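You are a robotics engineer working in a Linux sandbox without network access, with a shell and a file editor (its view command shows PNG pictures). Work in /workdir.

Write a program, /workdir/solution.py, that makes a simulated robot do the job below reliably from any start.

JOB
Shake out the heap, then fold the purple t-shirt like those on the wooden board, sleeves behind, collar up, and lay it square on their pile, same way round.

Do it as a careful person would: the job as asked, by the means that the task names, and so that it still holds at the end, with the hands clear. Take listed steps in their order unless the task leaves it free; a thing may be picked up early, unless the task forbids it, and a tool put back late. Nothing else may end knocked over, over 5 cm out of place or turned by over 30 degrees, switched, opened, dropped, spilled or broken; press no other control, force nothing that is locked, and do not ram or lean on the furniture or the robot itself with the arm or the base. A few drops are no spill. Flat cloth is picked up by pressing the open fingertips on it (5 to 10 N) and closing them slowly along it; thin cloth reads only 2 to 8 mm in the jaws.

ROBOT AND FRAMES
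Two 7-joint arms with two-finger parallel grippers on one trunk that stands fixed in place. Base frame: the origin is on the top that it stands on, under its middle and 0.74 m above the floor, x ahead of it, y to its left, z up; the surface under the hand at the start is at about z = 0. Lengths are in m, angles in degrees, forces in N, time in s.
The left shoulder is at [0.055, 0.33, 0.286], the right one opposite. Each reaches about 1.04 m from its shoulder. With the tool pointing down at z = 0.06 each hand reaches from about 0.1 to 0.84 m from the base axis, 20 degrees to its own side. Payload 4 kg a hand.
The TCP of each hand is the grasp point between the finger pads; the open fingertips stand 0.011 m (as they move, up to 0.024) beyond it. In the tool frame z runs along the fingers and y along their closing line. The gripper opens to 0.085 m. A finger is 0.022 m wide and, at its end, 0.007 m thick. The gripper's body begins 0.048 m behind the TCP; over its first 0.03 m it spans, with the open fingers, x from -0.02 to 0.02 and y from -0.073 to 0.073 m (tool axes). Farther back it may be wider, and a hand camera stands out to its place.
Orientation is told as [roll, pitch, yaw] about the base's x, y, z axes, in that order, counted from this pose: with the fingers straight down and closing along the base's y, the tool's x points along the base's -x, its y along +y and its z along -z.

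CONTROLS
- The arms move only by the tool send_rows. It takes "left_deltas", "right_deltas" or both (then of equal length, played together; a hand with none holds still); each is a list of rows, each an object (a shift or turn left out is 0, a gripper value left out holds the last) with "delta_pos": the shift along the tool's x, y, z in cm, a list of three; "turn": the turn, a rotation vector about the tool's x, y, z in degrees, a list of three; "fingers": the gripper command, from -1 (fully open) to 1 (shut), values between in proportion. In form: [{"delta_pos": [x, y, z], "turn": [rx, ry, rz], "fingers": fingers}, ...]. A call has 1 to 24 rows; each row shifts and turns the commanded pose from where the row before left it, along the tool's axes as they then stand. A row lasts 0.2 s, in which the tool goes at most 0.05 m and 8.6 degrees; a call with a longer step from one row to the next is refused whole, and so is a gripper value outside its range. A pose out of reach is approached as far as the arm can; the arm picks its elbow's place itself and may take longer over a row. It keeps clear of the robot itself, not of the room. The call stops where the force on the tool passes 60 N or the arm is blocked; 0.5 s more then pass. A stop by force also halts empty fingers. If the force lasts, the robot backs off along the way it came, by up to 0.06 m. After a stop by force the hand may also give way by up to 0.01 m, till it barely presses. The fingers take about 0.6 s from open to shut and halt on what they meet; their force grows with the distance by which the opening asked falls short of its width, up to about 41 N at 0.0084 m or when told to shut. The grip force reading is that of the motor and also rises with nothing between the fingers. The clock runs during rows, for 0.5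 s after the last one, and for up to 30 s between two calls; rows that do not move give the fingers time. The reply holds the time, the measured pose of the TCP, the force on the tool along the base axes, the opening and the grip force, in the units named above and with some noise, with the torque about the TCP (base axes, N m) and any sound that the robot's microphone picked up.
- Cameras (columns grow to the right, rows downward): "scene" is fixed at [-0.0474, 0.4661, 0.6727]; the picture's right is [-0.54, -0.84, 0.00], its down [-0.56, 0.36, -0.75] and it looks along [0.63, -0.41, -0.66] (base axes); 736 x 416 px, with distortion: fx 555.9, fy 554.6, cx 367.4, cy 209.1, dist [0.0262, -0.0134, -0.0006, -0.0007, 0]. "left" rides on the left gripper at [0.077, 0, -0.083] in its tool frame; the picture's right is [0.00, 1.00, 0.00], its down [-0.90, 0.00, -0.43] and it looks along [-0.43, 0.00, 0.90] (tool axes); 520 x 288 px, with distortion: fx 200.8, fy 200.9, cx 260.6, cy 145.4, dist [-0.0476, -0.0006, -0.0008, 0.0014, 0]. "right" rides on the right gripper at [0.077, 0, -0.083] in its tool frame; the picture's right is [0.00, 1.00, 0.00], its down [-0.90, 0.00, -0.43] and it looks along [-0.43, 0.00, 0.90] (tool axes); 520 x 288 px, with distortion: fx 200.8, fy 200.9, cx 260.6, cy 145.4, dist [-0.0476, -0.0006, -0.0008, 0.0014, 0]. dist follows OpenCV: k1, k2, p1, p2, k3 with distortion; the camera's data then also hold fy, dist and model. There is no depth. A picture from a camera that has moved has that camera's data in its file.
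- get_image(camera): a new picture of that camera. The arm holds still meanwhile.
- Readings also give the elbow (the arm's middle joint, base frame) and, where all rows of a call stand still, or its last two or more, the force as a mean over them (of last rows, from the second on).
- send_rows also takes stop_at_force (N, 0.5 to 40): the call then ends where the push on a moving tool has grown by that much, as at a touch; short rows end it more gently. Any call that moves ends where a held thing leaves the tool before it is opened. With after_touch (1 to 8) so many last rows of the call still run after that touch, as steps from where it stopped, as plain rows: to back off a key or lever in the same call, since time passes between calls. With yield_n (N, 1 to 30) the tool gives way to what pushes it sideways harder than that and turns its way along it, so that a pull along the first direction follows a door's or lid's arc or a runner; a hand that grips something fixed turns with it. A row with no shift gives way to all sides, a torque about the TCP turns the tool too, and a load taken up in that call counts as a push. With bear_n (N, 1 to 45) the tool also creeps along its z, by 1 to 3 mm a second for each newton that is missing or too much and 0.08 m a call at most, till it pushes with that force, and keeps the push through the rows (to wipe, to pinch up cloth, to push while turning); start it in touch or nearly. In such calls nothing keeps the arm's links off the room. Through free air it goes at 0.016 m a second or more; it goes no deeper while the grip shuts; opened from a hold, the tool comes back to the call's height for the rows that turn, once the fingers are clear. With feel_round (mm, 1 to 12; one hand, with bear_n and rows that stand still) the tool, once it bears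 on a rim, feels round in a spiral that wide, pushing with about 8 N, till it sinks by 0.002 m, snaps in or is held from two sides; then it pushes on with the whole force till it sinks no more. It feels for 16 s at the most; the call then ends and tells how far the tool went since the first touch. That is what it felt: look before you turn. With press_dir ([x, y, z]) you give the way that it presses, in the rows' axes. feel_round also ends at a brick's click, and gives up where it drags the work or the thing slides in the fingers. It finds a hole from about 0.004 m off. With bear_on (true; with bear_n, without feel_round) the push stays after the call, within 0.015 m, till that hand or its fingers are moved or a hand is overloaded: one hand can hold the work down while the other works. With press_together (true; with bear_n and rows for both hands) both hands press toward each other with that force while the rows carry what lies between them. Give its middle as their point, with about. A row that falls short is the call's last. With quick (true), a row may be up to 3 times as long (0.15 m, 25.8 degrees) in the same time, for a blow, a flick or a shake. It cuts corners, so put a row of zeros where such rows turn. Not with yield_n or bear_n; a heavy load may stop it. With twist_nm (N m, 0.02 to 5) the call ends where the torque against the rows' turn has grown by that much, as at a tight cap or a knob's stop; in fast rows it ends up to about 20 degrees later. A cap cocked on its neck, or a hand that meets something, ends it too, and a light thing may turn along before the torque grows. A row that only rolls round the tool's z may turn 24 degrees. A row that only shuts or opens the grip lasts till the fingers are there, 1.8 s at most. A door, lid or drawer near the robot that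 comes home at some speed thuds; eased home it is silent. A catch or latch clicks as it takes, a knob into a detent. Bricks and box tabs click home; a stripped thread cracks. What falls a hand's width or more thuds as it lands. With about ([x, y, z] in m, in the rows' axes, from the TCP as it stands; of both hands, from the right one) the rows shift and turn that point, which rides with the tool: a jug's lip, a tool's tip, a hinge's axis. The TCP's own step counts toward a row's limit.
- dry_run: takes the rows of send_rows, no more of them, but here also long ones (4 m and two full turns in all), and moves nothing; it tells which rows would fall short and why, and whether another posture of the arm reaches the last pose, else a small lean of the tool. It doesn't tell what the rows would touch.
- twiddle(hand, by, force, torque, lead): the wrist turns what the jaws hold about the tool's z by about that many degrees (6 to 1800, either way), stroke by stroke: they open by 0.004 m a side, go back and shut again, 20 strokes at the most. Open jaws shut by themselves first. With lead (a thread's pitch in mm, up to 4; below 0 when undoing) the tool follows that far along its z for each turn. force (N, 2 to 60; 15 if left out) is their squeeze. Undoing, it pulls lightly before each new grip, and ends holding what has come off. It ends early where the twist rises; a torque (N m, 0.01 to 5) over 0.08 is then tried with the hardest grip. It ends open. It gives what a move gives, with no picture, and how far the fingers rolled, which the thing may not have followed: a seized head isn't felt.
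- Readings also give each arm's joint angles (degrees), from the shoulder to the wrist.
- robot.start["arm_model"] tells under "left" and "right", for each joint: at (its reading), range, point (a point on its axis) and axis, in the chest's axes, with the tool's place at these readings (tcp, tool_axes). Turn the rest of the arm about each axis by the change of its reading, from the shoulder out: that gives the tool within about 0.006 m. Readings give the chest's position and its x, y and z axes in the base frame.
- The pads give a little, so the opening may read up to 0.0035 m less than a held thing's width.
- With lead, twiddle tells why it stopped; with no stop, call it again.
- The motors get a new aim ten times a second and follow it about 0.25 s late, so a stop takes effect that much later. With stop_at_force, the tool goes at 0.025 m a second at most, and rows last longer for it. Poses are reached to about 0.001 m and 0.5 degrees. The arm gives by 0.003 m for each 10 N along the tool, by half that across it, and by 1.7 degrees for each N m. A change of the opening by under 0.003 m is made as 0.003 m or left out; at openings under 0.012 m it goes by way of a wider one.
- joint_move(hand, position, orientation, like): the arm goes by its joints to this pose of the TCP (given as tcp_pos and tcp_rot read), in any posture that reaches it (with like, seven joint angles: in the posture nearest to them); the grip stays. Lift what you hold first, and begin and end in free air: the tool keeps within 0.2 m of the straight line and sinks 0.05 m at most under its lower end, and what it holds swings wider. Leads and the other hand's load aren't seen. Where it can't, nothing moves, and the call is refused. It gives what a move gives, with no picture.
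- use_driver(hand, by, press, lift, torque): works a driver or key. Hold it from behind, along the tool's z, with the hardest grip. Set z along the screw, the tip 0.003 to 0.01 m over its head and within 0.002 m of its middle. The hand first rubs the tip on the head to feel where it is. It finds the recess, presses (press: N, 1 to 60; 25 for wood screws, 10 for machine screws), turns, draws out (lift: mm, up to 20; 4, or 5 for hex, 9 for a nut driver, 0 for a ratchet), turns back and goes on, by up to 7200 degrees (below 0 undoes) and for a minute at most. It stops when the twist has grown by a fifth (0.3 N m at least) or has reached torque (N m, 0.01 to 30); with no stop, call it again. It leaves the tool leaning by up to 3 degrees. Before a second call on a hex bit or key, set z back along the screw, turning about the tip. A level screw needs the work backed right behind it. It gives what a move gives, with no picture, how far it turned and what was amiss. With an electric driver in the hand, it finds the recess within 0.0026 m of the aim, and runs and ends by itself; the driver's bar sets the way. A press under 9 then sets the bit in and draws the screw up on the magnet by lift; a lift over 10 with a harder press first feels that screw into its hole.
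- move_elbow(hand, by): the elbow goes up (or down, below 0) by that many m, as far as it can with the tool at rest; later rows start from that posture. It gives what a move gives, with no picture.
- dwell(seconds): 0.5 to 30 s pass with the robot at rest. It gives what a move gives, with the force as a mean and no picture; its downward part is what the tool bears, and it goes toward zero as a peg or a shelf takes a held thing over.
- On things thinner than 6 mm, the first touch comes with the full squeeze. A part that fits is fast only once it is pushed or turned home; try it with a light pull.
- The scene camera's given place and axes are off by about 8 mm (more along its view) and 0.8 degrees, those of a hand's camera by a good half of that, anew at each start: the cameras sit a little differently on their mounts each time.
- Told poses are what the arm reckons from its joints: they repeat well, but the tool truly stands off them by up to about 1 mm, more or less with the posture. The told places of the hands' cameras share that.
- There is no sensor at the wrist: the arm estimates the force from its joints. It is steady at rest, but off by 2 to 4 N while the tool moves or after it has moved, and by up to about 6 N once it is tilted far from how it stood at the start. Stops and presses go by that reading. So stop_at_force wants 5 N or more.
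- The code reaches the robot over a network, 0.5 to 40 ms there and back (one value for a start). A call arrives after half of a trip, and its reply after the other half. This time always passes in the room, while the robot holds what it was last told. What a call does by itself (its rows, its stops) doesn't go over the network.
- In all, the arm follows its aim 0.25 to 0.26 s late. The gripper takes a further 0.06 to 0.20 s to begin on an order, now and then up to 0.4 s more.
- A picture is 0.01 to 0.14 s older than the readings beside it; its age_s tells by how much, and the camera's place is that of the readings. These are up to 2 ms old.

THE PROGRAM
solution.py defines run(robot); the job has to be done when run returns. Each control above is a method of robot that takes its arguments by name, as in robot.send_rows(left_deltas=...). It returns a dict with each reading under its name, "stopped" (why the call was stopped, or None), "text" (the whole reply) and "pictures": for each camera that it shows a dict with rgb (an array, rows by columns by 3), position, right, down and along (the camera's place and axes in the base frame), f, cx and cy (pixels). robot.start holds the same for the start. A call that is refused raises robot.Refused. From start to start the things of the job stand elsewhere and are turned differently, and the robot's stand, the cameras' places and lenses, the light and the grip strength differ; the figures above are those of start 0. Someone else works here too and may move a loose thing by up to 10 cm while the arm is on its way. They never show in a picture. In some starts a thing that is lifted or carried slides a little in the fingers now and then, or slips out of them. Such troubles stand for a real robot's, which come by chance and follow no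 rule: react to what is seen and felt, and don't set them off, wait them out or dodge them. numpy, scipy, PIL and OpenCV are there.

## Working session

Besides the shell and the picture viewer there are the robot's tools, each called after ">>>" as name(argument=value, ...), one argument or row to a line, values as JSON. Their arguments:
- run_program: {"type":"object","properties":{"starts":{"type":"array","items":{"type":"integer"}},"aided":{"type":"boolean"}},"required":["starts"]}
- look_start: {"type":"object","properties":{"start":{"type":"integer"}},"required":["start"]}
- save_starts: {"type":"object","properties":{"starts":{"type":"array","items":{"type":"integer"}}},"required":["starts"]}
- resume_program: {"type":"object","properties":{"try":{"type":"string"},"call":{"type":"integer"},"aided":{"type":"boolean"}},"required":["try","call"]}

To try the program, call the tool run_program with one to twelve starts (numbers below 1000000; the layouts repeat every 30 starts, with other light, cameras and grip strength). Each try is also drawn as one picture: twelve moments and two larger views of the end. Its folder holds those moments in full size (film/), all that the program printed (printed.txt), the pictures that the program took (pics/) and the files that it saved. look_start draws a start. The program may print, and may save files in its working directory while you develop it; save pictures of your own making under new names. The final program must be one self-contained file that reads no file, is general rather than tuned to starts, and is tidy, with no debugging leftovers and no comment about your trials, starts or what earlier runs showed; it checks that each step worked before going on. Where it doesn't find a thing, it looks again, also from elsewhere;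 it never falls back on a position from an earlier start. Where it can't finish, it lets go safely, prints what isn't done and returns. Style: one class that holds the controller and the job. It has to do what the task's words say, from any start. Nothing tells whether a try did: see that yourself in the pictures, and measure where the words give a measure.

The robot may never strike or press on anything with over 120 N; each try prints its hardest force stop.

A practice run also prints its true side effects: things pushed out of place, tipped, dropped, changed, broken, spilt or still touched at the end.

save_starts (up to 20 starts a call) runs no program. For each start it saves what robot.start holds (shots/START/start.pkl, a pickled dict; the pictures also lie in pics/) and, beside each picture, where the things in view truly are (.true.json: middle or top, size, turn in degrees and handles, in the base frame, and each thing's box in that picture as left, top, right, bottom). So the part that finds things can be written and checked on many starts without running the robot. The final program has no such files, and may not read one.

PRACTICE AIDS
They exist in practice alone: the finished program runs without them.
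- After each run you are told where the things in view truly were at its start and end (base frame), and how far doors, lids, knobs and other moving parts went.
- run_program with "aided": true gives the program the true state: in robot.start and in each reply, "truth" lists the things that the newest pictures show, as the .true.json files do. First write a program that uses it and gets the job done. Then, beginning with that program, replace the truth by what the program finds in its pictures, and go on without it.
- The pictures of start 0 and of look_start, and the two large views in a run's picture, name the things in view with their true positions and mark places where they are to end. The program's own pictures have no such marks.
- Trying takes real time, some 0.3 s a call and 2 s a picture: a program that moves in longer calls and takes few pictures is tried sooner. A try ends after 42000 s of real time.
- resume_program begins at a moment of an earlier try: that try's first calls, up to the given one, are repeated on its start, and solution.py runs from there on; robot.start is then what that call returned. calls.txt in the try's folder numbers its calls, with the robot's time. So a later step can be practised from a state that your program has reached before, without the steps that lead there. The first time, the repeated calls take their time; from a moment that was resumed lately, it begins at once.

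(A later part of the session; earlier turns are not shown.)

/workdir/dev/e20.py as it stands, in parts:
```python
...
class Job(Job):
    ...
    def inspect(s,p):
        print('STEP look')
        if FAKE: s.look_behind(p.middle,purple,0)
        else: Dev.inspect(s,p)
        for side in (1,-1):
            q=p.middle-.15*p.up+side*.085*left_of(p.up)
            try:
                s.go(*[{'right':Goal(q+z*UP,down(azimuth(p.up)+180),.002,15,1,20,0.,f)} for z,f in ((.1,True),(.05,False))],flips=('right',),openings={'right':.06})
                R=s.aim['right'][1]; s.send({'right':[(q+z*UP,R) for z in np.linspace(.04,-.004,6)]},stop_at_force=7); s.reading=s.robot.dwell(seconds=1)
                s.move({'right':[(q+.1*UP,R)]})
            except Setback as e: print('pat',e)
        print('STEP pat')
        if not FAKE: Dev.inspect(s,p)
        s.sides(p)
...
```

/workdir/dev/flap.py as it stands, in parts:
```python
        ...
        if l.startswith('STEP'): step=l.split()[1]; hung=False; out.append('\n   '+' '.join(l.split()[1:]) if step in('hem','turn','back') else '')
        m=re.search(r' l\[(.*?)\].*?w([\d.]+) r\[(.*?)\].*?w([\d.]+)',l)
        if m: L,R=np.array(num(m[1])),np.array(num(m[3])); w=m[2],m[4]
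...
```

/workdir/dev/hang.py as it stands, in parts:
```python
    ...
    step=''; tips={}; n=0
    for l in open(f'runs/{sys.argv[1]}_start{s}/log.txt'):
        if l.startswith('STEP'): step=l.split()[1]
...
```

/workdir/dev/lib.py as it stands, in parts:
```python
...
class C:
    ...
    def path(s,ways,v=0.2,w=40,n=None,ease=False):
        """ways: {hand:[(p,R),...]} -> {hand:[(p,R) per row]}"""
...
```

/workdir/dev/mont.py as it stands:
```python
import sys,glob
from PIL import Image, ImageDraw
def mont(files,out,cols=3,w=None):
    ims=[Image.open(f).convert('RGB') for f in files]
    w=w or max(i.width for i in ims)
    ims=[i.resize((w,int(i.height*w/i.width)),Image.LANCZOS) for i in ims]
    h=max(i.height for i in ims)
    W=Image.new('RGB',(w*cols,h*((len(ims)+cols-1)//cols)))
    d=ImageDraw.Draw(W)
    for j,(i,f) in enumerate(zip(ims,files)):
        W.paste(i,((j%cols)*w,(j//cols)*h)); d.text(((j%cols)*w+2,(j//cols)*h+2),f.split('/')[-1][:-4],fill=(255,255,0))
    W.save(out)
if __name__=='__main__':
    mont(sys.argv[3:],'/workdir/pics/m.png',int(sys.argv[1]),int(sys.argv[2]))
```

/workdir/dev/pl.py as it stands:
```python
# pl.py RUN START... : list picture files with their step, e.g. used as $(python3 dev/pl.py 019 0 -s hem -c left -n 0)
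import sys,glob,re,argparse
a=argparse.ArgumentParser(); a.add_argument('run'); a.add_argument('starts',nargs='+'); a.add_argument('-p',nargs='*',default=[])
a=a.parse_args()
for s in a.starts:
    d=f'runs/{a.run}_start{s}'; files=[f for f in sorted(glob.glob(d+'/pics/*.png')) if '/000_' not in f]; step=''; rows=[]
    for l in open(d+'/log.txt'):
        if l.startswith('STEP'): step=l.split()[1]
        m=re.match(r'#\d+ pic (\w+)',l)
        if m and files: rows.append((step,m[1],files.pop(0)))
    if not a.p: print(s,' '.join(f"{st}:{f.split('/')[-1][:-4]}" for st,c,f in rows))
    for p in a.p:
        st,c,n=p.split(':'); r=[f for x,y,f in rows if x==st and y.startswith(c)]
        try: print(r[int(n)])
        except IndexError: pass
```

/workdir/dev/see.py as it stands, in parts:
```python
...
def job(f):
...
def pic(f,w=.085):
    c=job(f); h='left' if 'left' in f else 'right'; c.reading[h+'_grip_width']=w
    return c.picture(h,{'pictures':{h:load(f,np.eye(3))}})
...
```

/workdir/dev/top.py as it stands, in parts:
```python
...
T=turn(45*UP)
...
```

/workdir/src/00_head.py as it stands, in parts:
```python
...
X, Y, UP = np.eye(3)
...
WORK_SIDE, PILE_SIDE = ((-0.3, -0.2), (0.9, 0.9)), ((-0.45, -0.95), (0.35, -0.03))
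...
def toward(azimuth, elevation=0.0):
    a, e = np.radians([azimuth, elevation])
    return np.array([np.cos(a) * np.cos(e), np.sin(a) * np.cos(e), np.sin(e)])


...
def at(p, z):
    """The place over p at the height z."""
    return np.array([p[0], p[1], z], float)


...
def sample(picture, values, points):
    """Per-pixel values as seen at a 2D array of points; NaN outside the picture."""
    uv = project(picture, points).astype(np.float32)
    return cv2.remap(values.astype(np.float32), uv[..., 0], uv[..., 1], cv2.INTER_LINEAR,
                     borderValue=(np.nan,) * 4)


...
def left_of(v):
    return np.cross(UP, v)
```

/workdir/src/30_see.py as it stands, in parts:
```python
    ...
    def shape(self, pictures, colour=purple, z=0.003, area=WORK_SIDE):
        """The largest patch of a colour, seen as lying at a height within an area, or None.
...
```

View /workdir/pics/t.png

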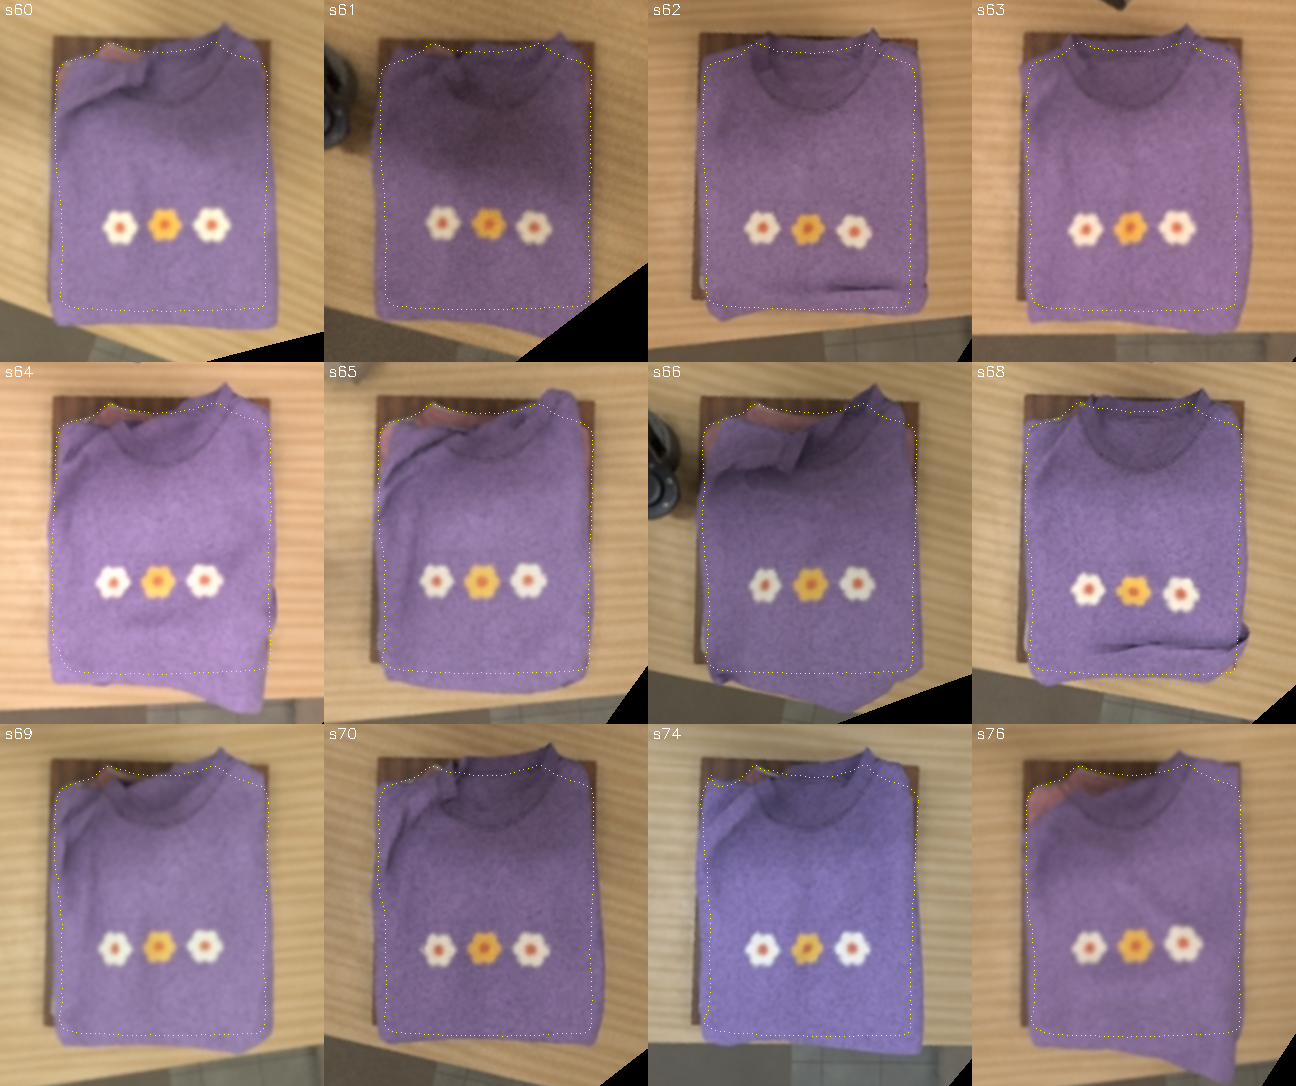

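```bash
cd /workdir; cat > dev/var.py <<'E'
# var.py RUN S.. : true corners (pile frame, mm) after each lay
import sys,re,json,numpy as np
a=np.radians(45); T=np.array([[np.cos(a),-np.sin(a),0],[np.sin(a),np.cos(a),0],[0,0,1]])
rows=[]
for s in sys.argv[2:]:
    tag=None; n=0
    for l in open(f'runs/{sys.argv[1]}_start{s}/log.txt'):
        if l.startswith('PINK'):
            t=json.loads(l[5:]); mid=T@t['centre']; mid[2]=.047; b=np.radians(t['yaw']+135); F=np.array([[np.cos(b),np.sin(b),0],[-np.sin(b),np.cos(b),0],[0,0,1]])
        w=re.findall(r' w([\d.]+)',l)
        if len(w)==2: W=w
        if l.startswith('LAID'): tag='v'+l.split()[1]
        if l.startswith('STEP look') or l.startswith('STEP pat'): tag=l.split()[1]
        if ' own ' in l: own=np.array(eval(l[l.index('[['):l.index(']]')+2])+[[float(x) for x in l[l.index('neck [')+6:l.index('] open')].split()]])
        if l.startswith('TRUE') and tag:
            t=json.loads(l[5:]); C=(np.array(t['c'])-mid)@F.T*1000; O=(own-mid)@F.T*1000
            C=[C[(C[:,:2]@d).argmax()] for d in ((-1,1),(-1,-1),(1,-1),(1,1))]
            f=lambda v:'(%4d %4d %2d)'%tuple(v.round())
            print('s%s %-4s'%(s,tag),*[k+f(c) for k,c in zip(('BL','BR','TR','TL'),C)],'N'+f(O[4]),'H0'+f(O[0]),'H1 %d'%O[1,0],'top %d'%(t['top']*1000-47),*W)
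            rows.append((int(s),n,tag,np.array(C),O)); n+=1; tag=None
import pickle; pickle.dump(rows,open('/tmp/var.pkl','wb'))
E
python3 dev/var.py 025 60 61 62 63 64 65 66 68 69 70 74 76
```

```text
s60 v4   BL(-186  115 19) BR(-173 -131 44) TR( 166 -114  3) TL( 141  117 17) N( 174   -6  4) H0(  91   52  5) H1 84 top 54 0.0064 0.0064
s60 v5   BL(-185  116 19) BR(-190 -136 28) TR( 160 -118 16) TL( 142  117 17) N( 170  -11  5) H0(  92   49  5) H1 74 top 53 0.006 0.0064
s60 v0   BL(-184  117 18) BR(-196 -123 31) TR( 157 -120 13) TL( 142  118 16) N( 168  -12  5) H0(  92   47  5) H1 75 top 52 0.0056 0.0064
s60 v1   BL(-184  117 18) BR(-181 -136 32) TR( 163 -122  6) TL( 142  121 20) N( 175   -6  5) H0(  95   49  6) H1 83 top 54 0.0052 0.0064
s60 v2   BL(-184  118 18) BR(-186 -135 30) TR( 166 -127  6) TL( 141  120 19) N( 172   -9  5) H0(  94   46  5) H1 80 top 53 0.0052 0.006
s60 v3   BL(-182  117 16) BR(-185 -138 19) TR( 166 -120  7) TL( 142  119 17) N( 175   -6  4) H0(  95   43  5) H1 76 top 53 0.0048 0.006
s60 look BL(-178  136 23) BR(-185 -139 17) TR( 167 -121  7) TL( 147  117 12) N( 173   -5  7) H0(  96   42  5) H1 76 top 40 0.0248 0.0852
s60 pat  BL(-189  128 14) BR(-183 -140 17) TR( 167 -121  7) TL( 146  117 12) N( 173   -5  7) H0(  96   42  5) H1 76 top 40 0.0248 0.0852
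s61 v1   BL(-181  121 27) BR(-187 -118 28) TR( 160 -126  5) TL( 158  105 32) N( 154  -18  2) H0(  85   51 12) H1 63 top 56 0.0068 0.0061
s61 v2   BL(-180  120 26) BR(-184 -124 33) TR( 172 -112 21) TL( 158   99 32) N( 154  -19  2) H0(  89   51 12) H1 77 top 51 0.0068 0.0061
s61 v3   BL(-180  119 24) BR(-181 -124 29) TR( 163 -126  6) TL( 139  106  6) N( 174   -7 10) H0(  92   51 13) H1 78 top 51 0.0065 0.0058
s61 v4   BL(-179  118 24) BR(-181 -132 29) TR( 165 -122  5) TL( 140  107  7) N( 178   -6 12) H0(  94   51 15) H1 74 top 50 0.0058 0.0058
s61 v5   BL(-180  116 23) BR(-208 -119 27) TR( 156 -124  6) TL( 155   97 32) N( 168  -17  5) H0(  93   46 16) H1 49 top 50 0.005 0.0058
s61 v0   BL(-181  115 21) BR(-206 -119 34) TR( 158 -124  8) TL( 156   94 29) N( 167  -18  4) H0(  90   36 16) H1 48 top 50 0.0047 0.005
s61 look BL(-179  131 21) BR(-207 -119 31) TR( 157 -124  7) TL( 157  112 24) N( 169  -19  2) H0(  89   32 14) H1 48 top 45 0.0248 0.0853
s61 pat  BL(-170  143 18) BR(-208 -120 21) TR( 157 -124  7) TL( 157  112 24) N( 169  -19  2) H0(  89   32 14) H1 47 top 36 0.0248 0.0853
s62 v5   BL(-187  111 29) BR(-181 -115 43) TR( 121 -144  4) TL( 137  120 40) N( 155  -24  2) H0(  93   10  2) H1 90 top 66 0.0053 0.008
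s62 v0   BL(-179  116 33) BR(-190 -115 34) TR( 125 -141  3) TL( 136  121 41) N( 156  -21  2) H0(  97   16  2) H1 92 top 58 0.0053 0.0053
s62 v1   BL(-183  113 19) BR(-177 -129 28) TR( 142 -138  6) TL( 141  116 38) N( 164  -16  2) H0( 101   15  3) H1 106 top 53 0.0048 0.0053
s62 v2   BL(-182  112 19) BR(-177 -129 36) TR( 143 -145  7) TL( 141  117 35) N( 164  -15  2) H0(  99   13  3) H1 110 top 53 0.0048 0.0048
s62 v3   BL(-181  114 20) BR(-181 -131 24) TR( 148 -136  3) TL( 132  123 39) N( 165  -17  2) H0(  98    8  2) H1 106 top 53 0.0044 0.0048
s62 v4   BL(-180  115  5) BR(-181 -129 27) TR( 150 -139 13) TL( 134  119 43) N( 166  -19  2) H0(  98    8  1) H1 107 top 52 0.0044 0.0044
s62 look BL(-181  123 28) BR(-180 -128 28) TR( 148 -141  7) TL( 143  136  8) N( 166  -18  2) H0(  98    8  1) H1 107 top 48 0.0256 0.0848
s62 pat  BL(-184  123 22) BR(-176 -138 27) TR( 148 -142  7) TL( 143  136  8) N( 166  -18  2) H0(  98    7  1) H1 107 top 46 0.0256 0.0848
s63 v5   BL(-180  118 31) BR(-176 -113 22) TR( 148 -123  1) TL( 140  132 50) N( 172    7  2) H0( 104   49 11) H1 84 top 62 0.007 0.007
s63 v0   BL(-180  117 31) BR(-194 -116 30) TR( 154 -128  9) TL( 141  128 48) N( 172    5  2) H0( 108   46 11) H1 85 top 54 0.007 0.0067
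s63 v1   BL(-179  116 30) BR(-181 -125 40) TR( 164 -134  8) TL( 138  141 37) N( 175   12  2) H0( 110   37 11) H1 96 top 52 0.007 0.0063
s63 v2   BL(-180  114 31) BR(-188 -117 26) TR( 162 -137 13) TL( 136  142 34) N( 174    9  2) H0( 109   35 11) H1 95 top 50 0.0067 0.0059
s63 v3   BL(-180  114 31) BR(-191 -119 40) TR( 161 -133 -3) TL( 135  144 31) N( 174    9  2) H0( 110   32  9) H1 88 top 50 0.0067 0.0059
s63 v4   BL(-178  115 30) BR(-182 -119 39) TR( 168 -124  8) TL( 135  140 34) N( 176    8  2) H0( 109   25  2) H1 80 top 55 0.0067 0.0056
s63 look BL(-184  128 27) BR(-182 -121 36) TR( 167 -125  8) TL( 141  150  7) N( 177    7  2) H0( 109   25  2) H1 80 top 51 0.0248 0.0851
s63 pat  BL(-185  128 20) BR(-172 -128 18) TR( 166 -126  8) TL( 141  150  7) N( 177    7  2) H0( 109   25  2) H1 80 top 43 0.0248 0.0851
s64 v3   BL(-180  128 38) BR(-150 -102 10) TR( 167 -127 19) TL( 151  133 28) N( 167  -14  2) H0(  93   27  3) H1 103 top 71 0.0068 0.0044
s64 v4   BL(-182  126 28) BR(-168 -108 43) TR( 169 -126 18) TL( 152  129 25) N( 167  -12  2) H0(  89    8  3) H1 93 top 69 0.0068 0.0041
s64 v5   BL(-182  124 27) BR(-215 -112 48) TR( 149 -130 10) TL( 151  127 17) N( 158  -14  2) H0( -69  -80 26) H1 -108 top 63 0.0068 0.0041
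s64 v0   BL(-182  123 28) BR(-225 -102 32) TR( 147 -137 -1) TL( 150  126 13) N( 157  -19  2) H0( -94  -73 24) H1 -131 top 64 0.0068 0.0041
s64 v1   BL(-182  124 28) BR(-212 -103 38) TR( 157 -138  4) TL( 151  128 18) N( 167  -12  2) H0( -81  -81 17) H1 -118 top 63 0.0068 0.0041
s64 v2   BL(-181  129  7) BR(-210 -103 32) TR( 161 -136  6) TL( 150  128 16) N( 158  -17  2) H0( -77  -56 14) H1 -122 top 74 0.0065 0.0041
s64 look BL(-176  140 32) BR(-209 -104 32) TR( 161 -136  6) TL( 150  129 10) N( 159  -16  2) H0( -76  -57 14) H1 -122 top 74 0.0257 0.0852
s64 pat  BL(-175  143 25) BR(-211 -109 16) TR( 161 -136  6) TL( 149  130 10) N( 158  -17  2) H0( -77  -58 15) H1 -122 top 58 0.0257 0.0852
s65 v2   BL(-182  117 32) BR(-186 -112 51) TR( 168 -126  5) TL( 140  125 14) N( 142  -37  6) H0(  87   14  9) H1 76 top 62 0.0072 0.0049
s65 v3   BL(-181  116 33) BR(-188 -122 26) TR( 170 -117 16) TL( 144  116 17) N( 126  -40 13) H0(  88   11  8) H1 70 top 53 0.0072 0.0049
s65 v4   BL(-181  115 33) BR(-193 -123 16) TR( 170 -119 22) TL( 144  118 17) N( 125  -40 11) H0(  91   12 11) H1 71 top 53 0.0072 0.0049
s65 v5   BL(-181  115 31) BR(-206 -128 26) TR( 164 -119 19) TL( 144  114 17) N( 120  -43  5) H0(  88    7  8) H1 52 top 54 0.0068 0.0046
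s65 v0   BL(-181  115 30) BR(-210 -122 27) TR( 161 -122 14) TL( 144  115 15) N( 121  -43  7) H0(  86    4 10) H1 57 top 52 0.0068 0.0046
s65 v1   BL(-181  110 30) BR(-181 -106 19) TR( 177 -112 16) TL( 142  119 15) N( 131  -34  9) H0(  76    1 10) H1 59 top 63 0.0065 0.0046
s65 look BL(-180  124 16) BR(-169 -118 26) TR( 177 -112 16) TL( 143  118 11) N( 131  -34  9) H0(  76    0 11) H1 58 top 63 0.0243 0.0851
s65 pat  BL(-182  127 12) BR(-169 -122 20) TR( 177 -112 16) TL( 143  118 11) N( 131  -34  9) H0(  75    0 11) H1 57 top 45 0.0243 0.0851
s66 v2   BL(-187  109 25) BR(-161 -114 40) TR( 170 -124 15) TL( 145  101 19) N( 144  -32 19) H0(  95   25  4) H1 92 top 70 0.0073 0.0067
s66 v3   BL(-186  109 26) BR(-159 -125 31) TR( 170 -119 19) TL( 146  105 17) N( 154  -28 20) H0(  99   20  5) H1 88 top 61 0.0067 0.0067
s66 v4   BL(-185  108 25) BR(-171 -117 27) TR( 170 -114 19) TL( 151  100 27) N( 156  -25 20) H0(  99   19 10) H1 81 top 60 0.0065 0.0065
s66 v5   BL(-185  107 25) BR(-179 -119 30) TR( 160 -113 10) TL( 145   98 16) N( 137  -35 15) H0(  89   12  3) H1 53 top 67 0.0051 0.0049
s66 v0   BL(-185  111 24) BR(-180 -121 25) TR( 162 -115 11) TL( 146   98 16) N( 130  -41 14) H0(  86    7  3) H1 39 top 62 0.0049 0.0043
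s66 v1   BL(-185  110 27) BR(-172 -126 29) TR( 169 -115  0) TL( 146  101 15) N( 137  -37 14) H0(  82    3  7) H1 42 top 53 0.0049 0.0043
s66 look BL(-187  114 19) BR(-172 -126 29) TR( 169 -115  2) TL( 151  108 21) N( 144  -33 15) H0(  82    2  7) H1 42 top 52 0.0248 0.0848
s66 pat  BL(-187  116 11) BR(-160 -140 22) TR( 169 -115  1) TL( 151  108 21) N( 144  -33 15) H0(  82    2  8) H1 42 top 40 0.0248 0.0848
s68 v0   BL(-175  119 33) BR(-141 -122 11) TR( 159 -126 15) TL( 145  114 31) N( 166  -19 13) H0(  96   26  5) H1 79 top 69 0.0073 0.0056
s68 v1   BL(-175  118 32) BR(-152 -108 21) TR( 178 -112 17) TL( 146  109 35) N( 178  -10 11) H0( 102   27  5) H1 97 top 63 0.0073 0.0053
s68 v2   BL(-175  117 30) BR(-142 -120 29) TR( 177 -115 10) TL( 144  119 31) N( 179   -7  6) H0( 105   27  4) H1 97 top 61 0.0066 0.0053
s68 v3   BL(-175  116 29) BR(-141 -122 23) TR( 180 -113 14) TL( 146  113 33) N( 175  -12 15) H0( 107   27  3) H1 96 top 57 0.0063 0.0053
s68 v4   BL(-173  117 26) BR(-160 -105 19) TR( 184 -111  6) TL( 144  114 35) N( 182   -5 12) H0( 108   29  4) H1 95 top 57 0.0059 0.0053
s68 v5   BL(-173  117 25) BR(-152 -116 30) TR( 170 -122  8) TL( 144  115 33) N( 149  -28 20) H0( 111   28  2) H1 87 top 61 0.0056 0.0053
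s68 look BL(-175  121 24) BR(-151 -117 30) TR( 170 -123  8) TL( 150  140 10) N( 178  -13  2) H0( 111   26  2) H1 87 top 61 0.0248 0.0851
s68 pat  BL(-174  118 20) BR(-140 -131 22) TR( 170 -123  7) TL( 150  140 10) N( 179  -13  2) H0( 111   26  2) H1 87 top 43 0.0248 0.0851
s69 v5   BL(-181  113 19) BR(-187 -121 36) TR( 188  -92  9) TL( 140  130 21) N( 163  -15  4) H0( 103   22  3) H1 76 top 65 0.0073 0.0051
s69 v0   BL(-179  115 18) BR(-185 -119 34) TR( 147 -133  8) TL( 140  132 21) N( 165  -14  5) H0( 104   23  2) H1 80 top 58 0.0067 0.0051
s69 v1   BL(-179  114 16) BR(-170 -129 34) TR( 165 -131  6) TL( 139  135 18) N( 170   -6  3) H0( 106   24  2) H1 93 top 56 0.0067 0.0049
s69 v2   BL(-180  111 25) BR(-169 -131 25) TR( 169 -129  6) TL( 139  134 19) N( 161  -14  2) H0( 108   24  2) H1 95 top 54 0.0065 0.0049
s69 v3   BL(-179  111 16) BR(-169 -132 31) TR( 167 -126 -3) TL( 136  136 14) N( 172   -4  2) H0( 108   25  2) H1 89 top 55 0.0049 0.0049
s69 v4   BL(-179  111 15) BR(-164 -130 31) TR( 169 -126 -1) TL( 138  133 20) N( 167  -10  2) H0( 109   24  3) H1 91 top 55 0.0049 0.0049
s69 look BL(-174  129 24) BR(-163 -131 30) TR( 170 -127 -2) TL( 141  135  1) N( 167  -10  2) H0( 110   24  4) H1 91 top 50 0.0248 0.0848
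s69 pat  BL(-174  129 17) BR(-164 -132 21) TR( 170 -127 -2) TL( 141  135  1) N( 167  -10  2) H0( 109   24  4) H1 91 top 41 0.0248 0.0848
s70 v4   BL(-175  119 34) BR(-179  -94 50) TR( 173 -116  1) TL( 142  128 43) N( 165  -16 20) H0( 108   34  3) H1 113 top 57 0.0064 0.0073
s70 v5   BL(-175  119 35) BR(-181 -113 39) TR( 158 -126  3) TL( 140  130 40) N( 175  -17  6) H0( 108   31  3) H1 99 top 55 0.0064 0.0067
s70 v0   BL(-180  116 15) BR(-182 -110 48) TR( 159 -126  6) TL( 140  125 43) N( 176  -16  4) H0( 106   32  3) H1 100 top 55 0.0059 0.0067
s70 v1   BL(-175  119 35) BR(-176 -119 39) TR( 167 -128 -4) TL( 139  125 44) N( 180   -9 12) H0( 106   32  3) H1 117 top 55 0.0059 0.0067
s70 v2   BL(-182  110 18) BR(-179 -123 26) TR( 168 -129  0) TL( 139  129 39) N( 183   -8  5) H0( 105   30  2) H1 116 top 54 0.0053 0.0067
s70 v3   BL(-181  113 17) BR(-173 -127 25) TR( 170 -121 -4) TL( 138  129 38) N( 184   -8  2) H0( 107   29  3) H1 114 top 54 0.0053 0.0067
s70 look BL(-175  133 27) BR(-173 -128 24) TR( 177 -115  3) TL( 143  143  3) N( 184   -9  2) H0( 105   28  2) H1 114 top 40 0.0252 0.0851
s70 pat  BL(-175  133 19) BR(-174 -128 18) TR( 176 -115  3) TL( 143  143  3) N( 184   -9  2) H0( 105   28  2) H1 114 top 40 0.0252 0.0851
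s74 v5   BL(-177  117 32) BR(-198 -126 36) TR( 153 -129  8) TL( 146  112 17) N( 123  -36 10) H0( 104   29  2) H1 64 top 50 0.0068 0.0048
s74 v0   BL(-173  120 41) BR(-199 -128 39) TR( 155 -131 10) TL( 149  114 30) N( 171  -14  6) H0( 106   28  2) H1 70 top 50 0.0064 0.0044
s74 v1   BL(-173  117 42) BR(-185 -130 31) TR( 169 -121 14) TL( 153  118 38) N( 180   -3  2) H0( 107   29  2) H1 86 top 50 0.0048 0.0044
s74 v2   BL(-173  117 42) BR(-185 -129 38) TR( 168 -120 12) TL( 153  114 37) N( 178   -2  5) H0( 106   27  2) H1 82 top 51 0.0044 0.0044
s74 v3   BL(-173  119 40) BR(-185 -135 36) TR( 167 -130  8) TL( 153  116 35) N( 179   -3  4) H0( 103   19  3) H1 78 top 52 0.004 0.004
s74 v4   BL(-173  122 39) BR(-182 -134 33) TR( 175 -116 15) TL( 148  111 33) N( 181   -2  5) H0( 102   14  4) H1 79 top 53 0.004 0.004
s74 look BL(-172  129 29) BR(-182 -138 29) TR( 175 -116 14) TL( 156  129 15) N( 181   -1  3) H0( 102   14  4) H1 79 top 43 0.0248 0.0852
s74 pat  BL(-174  129 27) BR(-180 -139 32) TR( 174 -117 13) TL( 156  129 15) N( 181   -1  3) H0( 102   14  4) H1 79 top 43 0.0248 0.0852
s76 v2   BL(-181  116 43) BR(-158 -113  9) TR( 166 -141  9) TL( 129  136 24) N( 173    0  4) H0( 110   47  4) H1 66 top 62 0.0076 0.0043
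s76 v3   BL(-179  116 43) BR(-205  -79 45) TR( 167 -141  7) TL( 140  116 32) N( 163    0  2) H0(  97   12  6) H1 57 top 51 0.0076 0.004
s76 v4   BL(-179  116 43) BR(-187 -123 -7) TR( 164 -126  4) TL( 134  120 19) N( 150   -9  2) H0( -40  -66 15) H1 13 top 70 0.0072 0.004
s76 v5   BL(-179  116 42) BR(-214 -113 15) TR( 150 -130 14) TL( 132  118 13) N( 153  -10  2) H0( -56  -80 17) H1 -21 top 67 0.0072 0.004
s76 v0   BL(-179  115 32) BR(-238 -102 21) TR( 151 -130 12) TL( 110  123  9) N( 141  -12  2) H0( -60  -80 25) H1 -41 top 64 0.0068 0.004
s76 v1   BL(-179  116 32) BR(-228 -108 35) TR( 169 -136 12) TL( 107  127  8) N( 140  -10  2) H0( -47  -83 26) H1 -38 top 63 0.0068 0.004
s76 look BL(-182  122 28) BR(-227 -109 34) TR( 169 -132 17) TL( 108  128  8) N( 138   -8  2) H0( -47  -84 26) H1 -38 top 63 0.0248 0.0851
s76 pat  BL(-179  133 13) BR(-228 -112 24) TR( 167 -132 17) TL( 108  128  8) N( 138   -8  2) H0( -48  -85 26) H1 -39 top 58 0.0248 0.0851
```

```bash
cd /workdir
cat > /tmp/pz.py <<'E'
import sys; sys.path.insert(0,'/workdir/dev')
from see import *
ims=[]
for s,(x,y,a) in ((0,(-.323,-.239,-115)),(39,(-.398,-.305,-144))):
    mid=T@np.array([x,y,0]); u=toward(a+135); v=left_of(u)
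    for n in (3,5,8):
        f=f'runs/024_start{s}/pics/00{n}_right.png'; c=job(f); p=pic(f)
        for z in (.03,.038,.047):
            sh=c.shape([p],pink,z,PILE_SIDE); d=sh.line-mid; print(s,n,z,'cam',((p['position']-mid)@np.array([u,v,UP]).T).round(2),'u %.0f %.0f v %.0f %.0f'%tuple(1000*np.array([(d@u).min(),(d@u).max(),(d@v).min(),(d@v).max()])))
        res=.001; A,B=np.meshgrid(np.arange(.2,-.2,-res),np.arange(.23,-.23,-res))
        im=np.nan_to_num(sample(p,p['rgb'],at(mid,.04)+A[...,None]*v+B[...,None]*u)).astype(np.uint8).copy(); cv2.rectangle(im,(57,44),(343,416),(255,255,0)); ims.append(im)
Image.fromarray(np.vstack([np.hstack(ims[:3]),np.hstack(ims[3:])])).save('pics/t.png')
E
python3 /tmp/pz.py
```

```text
0 3 0.03 cam [0.06 0.03 0.55] u -182 179 v -137 151
0 3 0.038 cam [0.06 0.03 0.55] u -178 178 v -134 149
0 3 0.047 cam [0.06 0.03 0.55] u -175 176 v -131 147
0 5 0.03 cam [ 0.01 -0.02  0.37] u -183 181 v -139 150
0 5 0.038 cam [ 0.01 -0.02  0.37] u -179 177 v -136 147
0 5 0.047 cam [ 0.01 -0.02  0.37] u -174 172 v -133 142
0 8 0.03 cam [ 0.01 -0.17  0.26] u -182 181 v -139 155
0 8 0.038 cam [ 0.01 -0.17  0.26] u -175 174 v -140 143
0 8 0.047 cam [ 0.01 -0.17  0.26] u -167 168 v -141 131
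39 3 0.03 cam [0.04 0.06 0.56] u -185 180 v -150 141
39 3 0.038 cam [0.04 0.06 0.56] u -182 178 v -147 140
39 3 0.047 cam [0.04 0.06 0.56] u -178 176 v -143 138
39 5 0.03 cam [ 0.01 -0.03  0.36] u -186 179 v -146 143
39 5 0.038 cam [ 0.01 -0.03  0.36] u -182 175 v -143 139
39 5 0.047 cam [ 0.01 -0.03  0.36] u -176 170 v -140 135
39 8 0.03 cam [ 0.1  -0.13  0.26] u -198 150 v -138 162
39 8 0.038 cam [ 0.1  -0.13  0.26] u -188 149 v -138 151
39 8 0.047 cam [ 0.1  -0.13  0.26] u -175 147 v -137 139
```

View /workdir/pics/t.png

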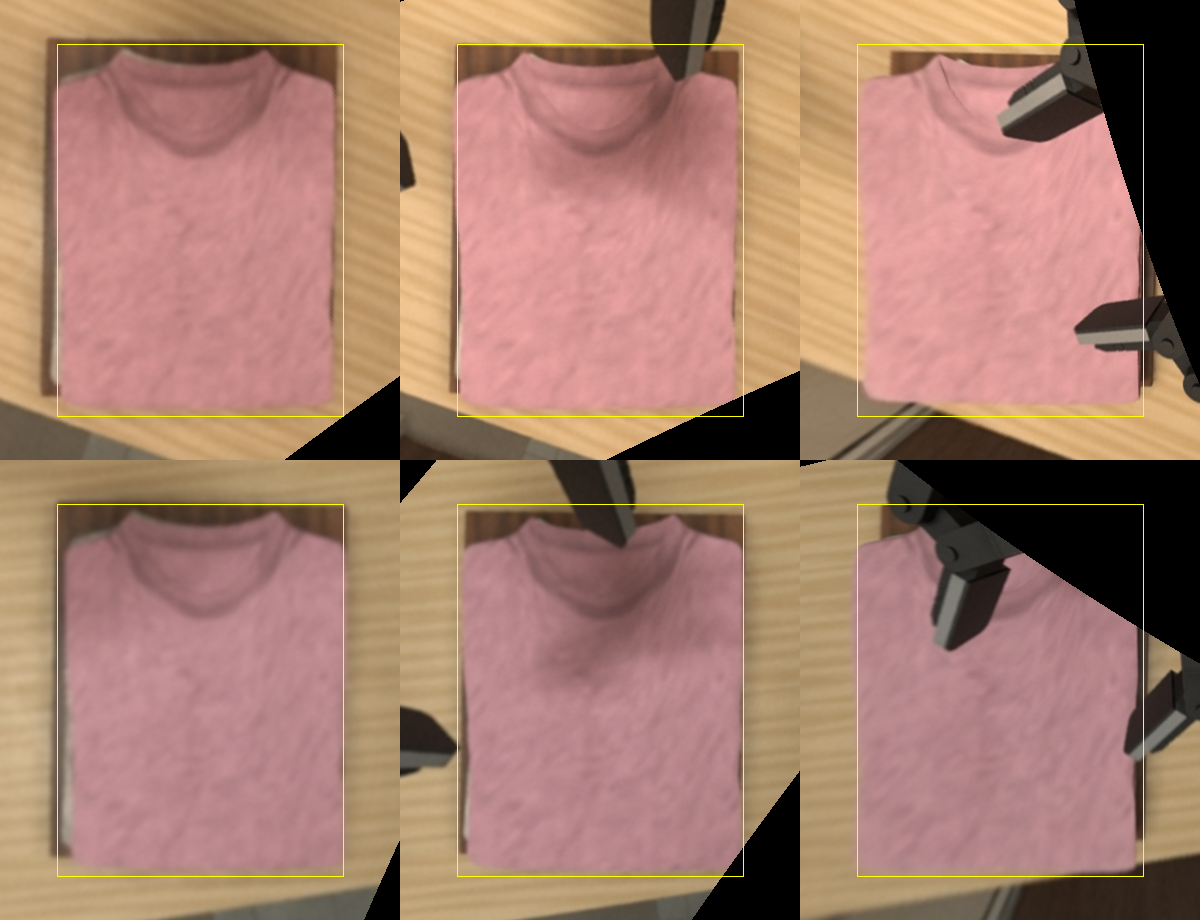

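```bash
cd /workdir; python3 dev/mont.py 4 440 $(python3 dev/pl.py 025 64 66 68 76 60 74 -p carry:left:0 carry:scene:0 carry:left:1 carry:left:2)
```

```text
(no output)
```

View /workdir/pics/m.png

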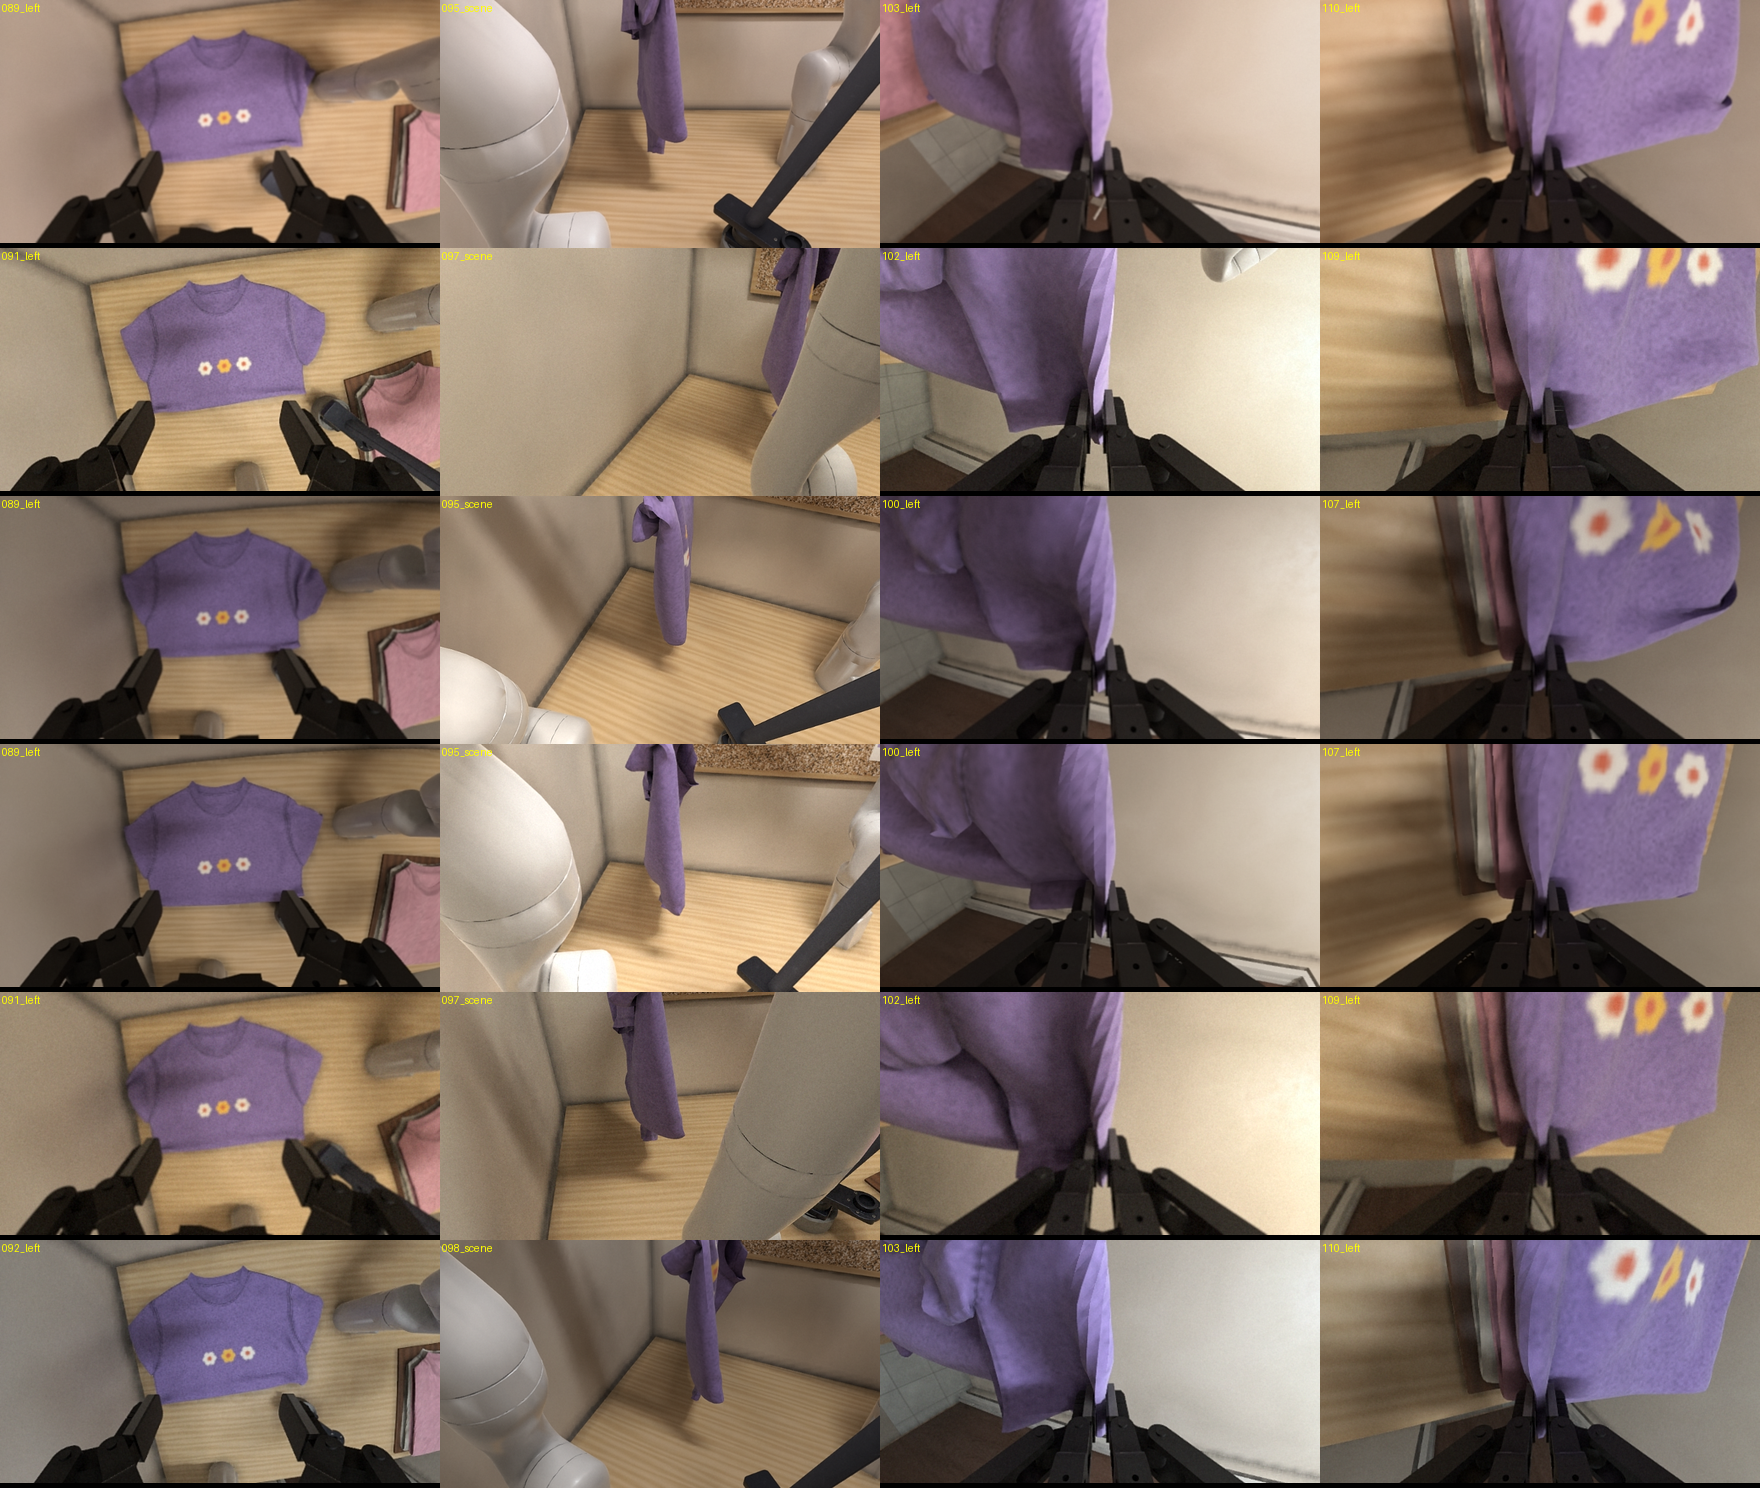

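```bash
cd /workdir; python3 dev/mont.py 3 620 $(python3 dev/pl.py 025 60 61 62 63 69 70 74 68 65 -p pat:right:-1)
```

```text
(no output)
```

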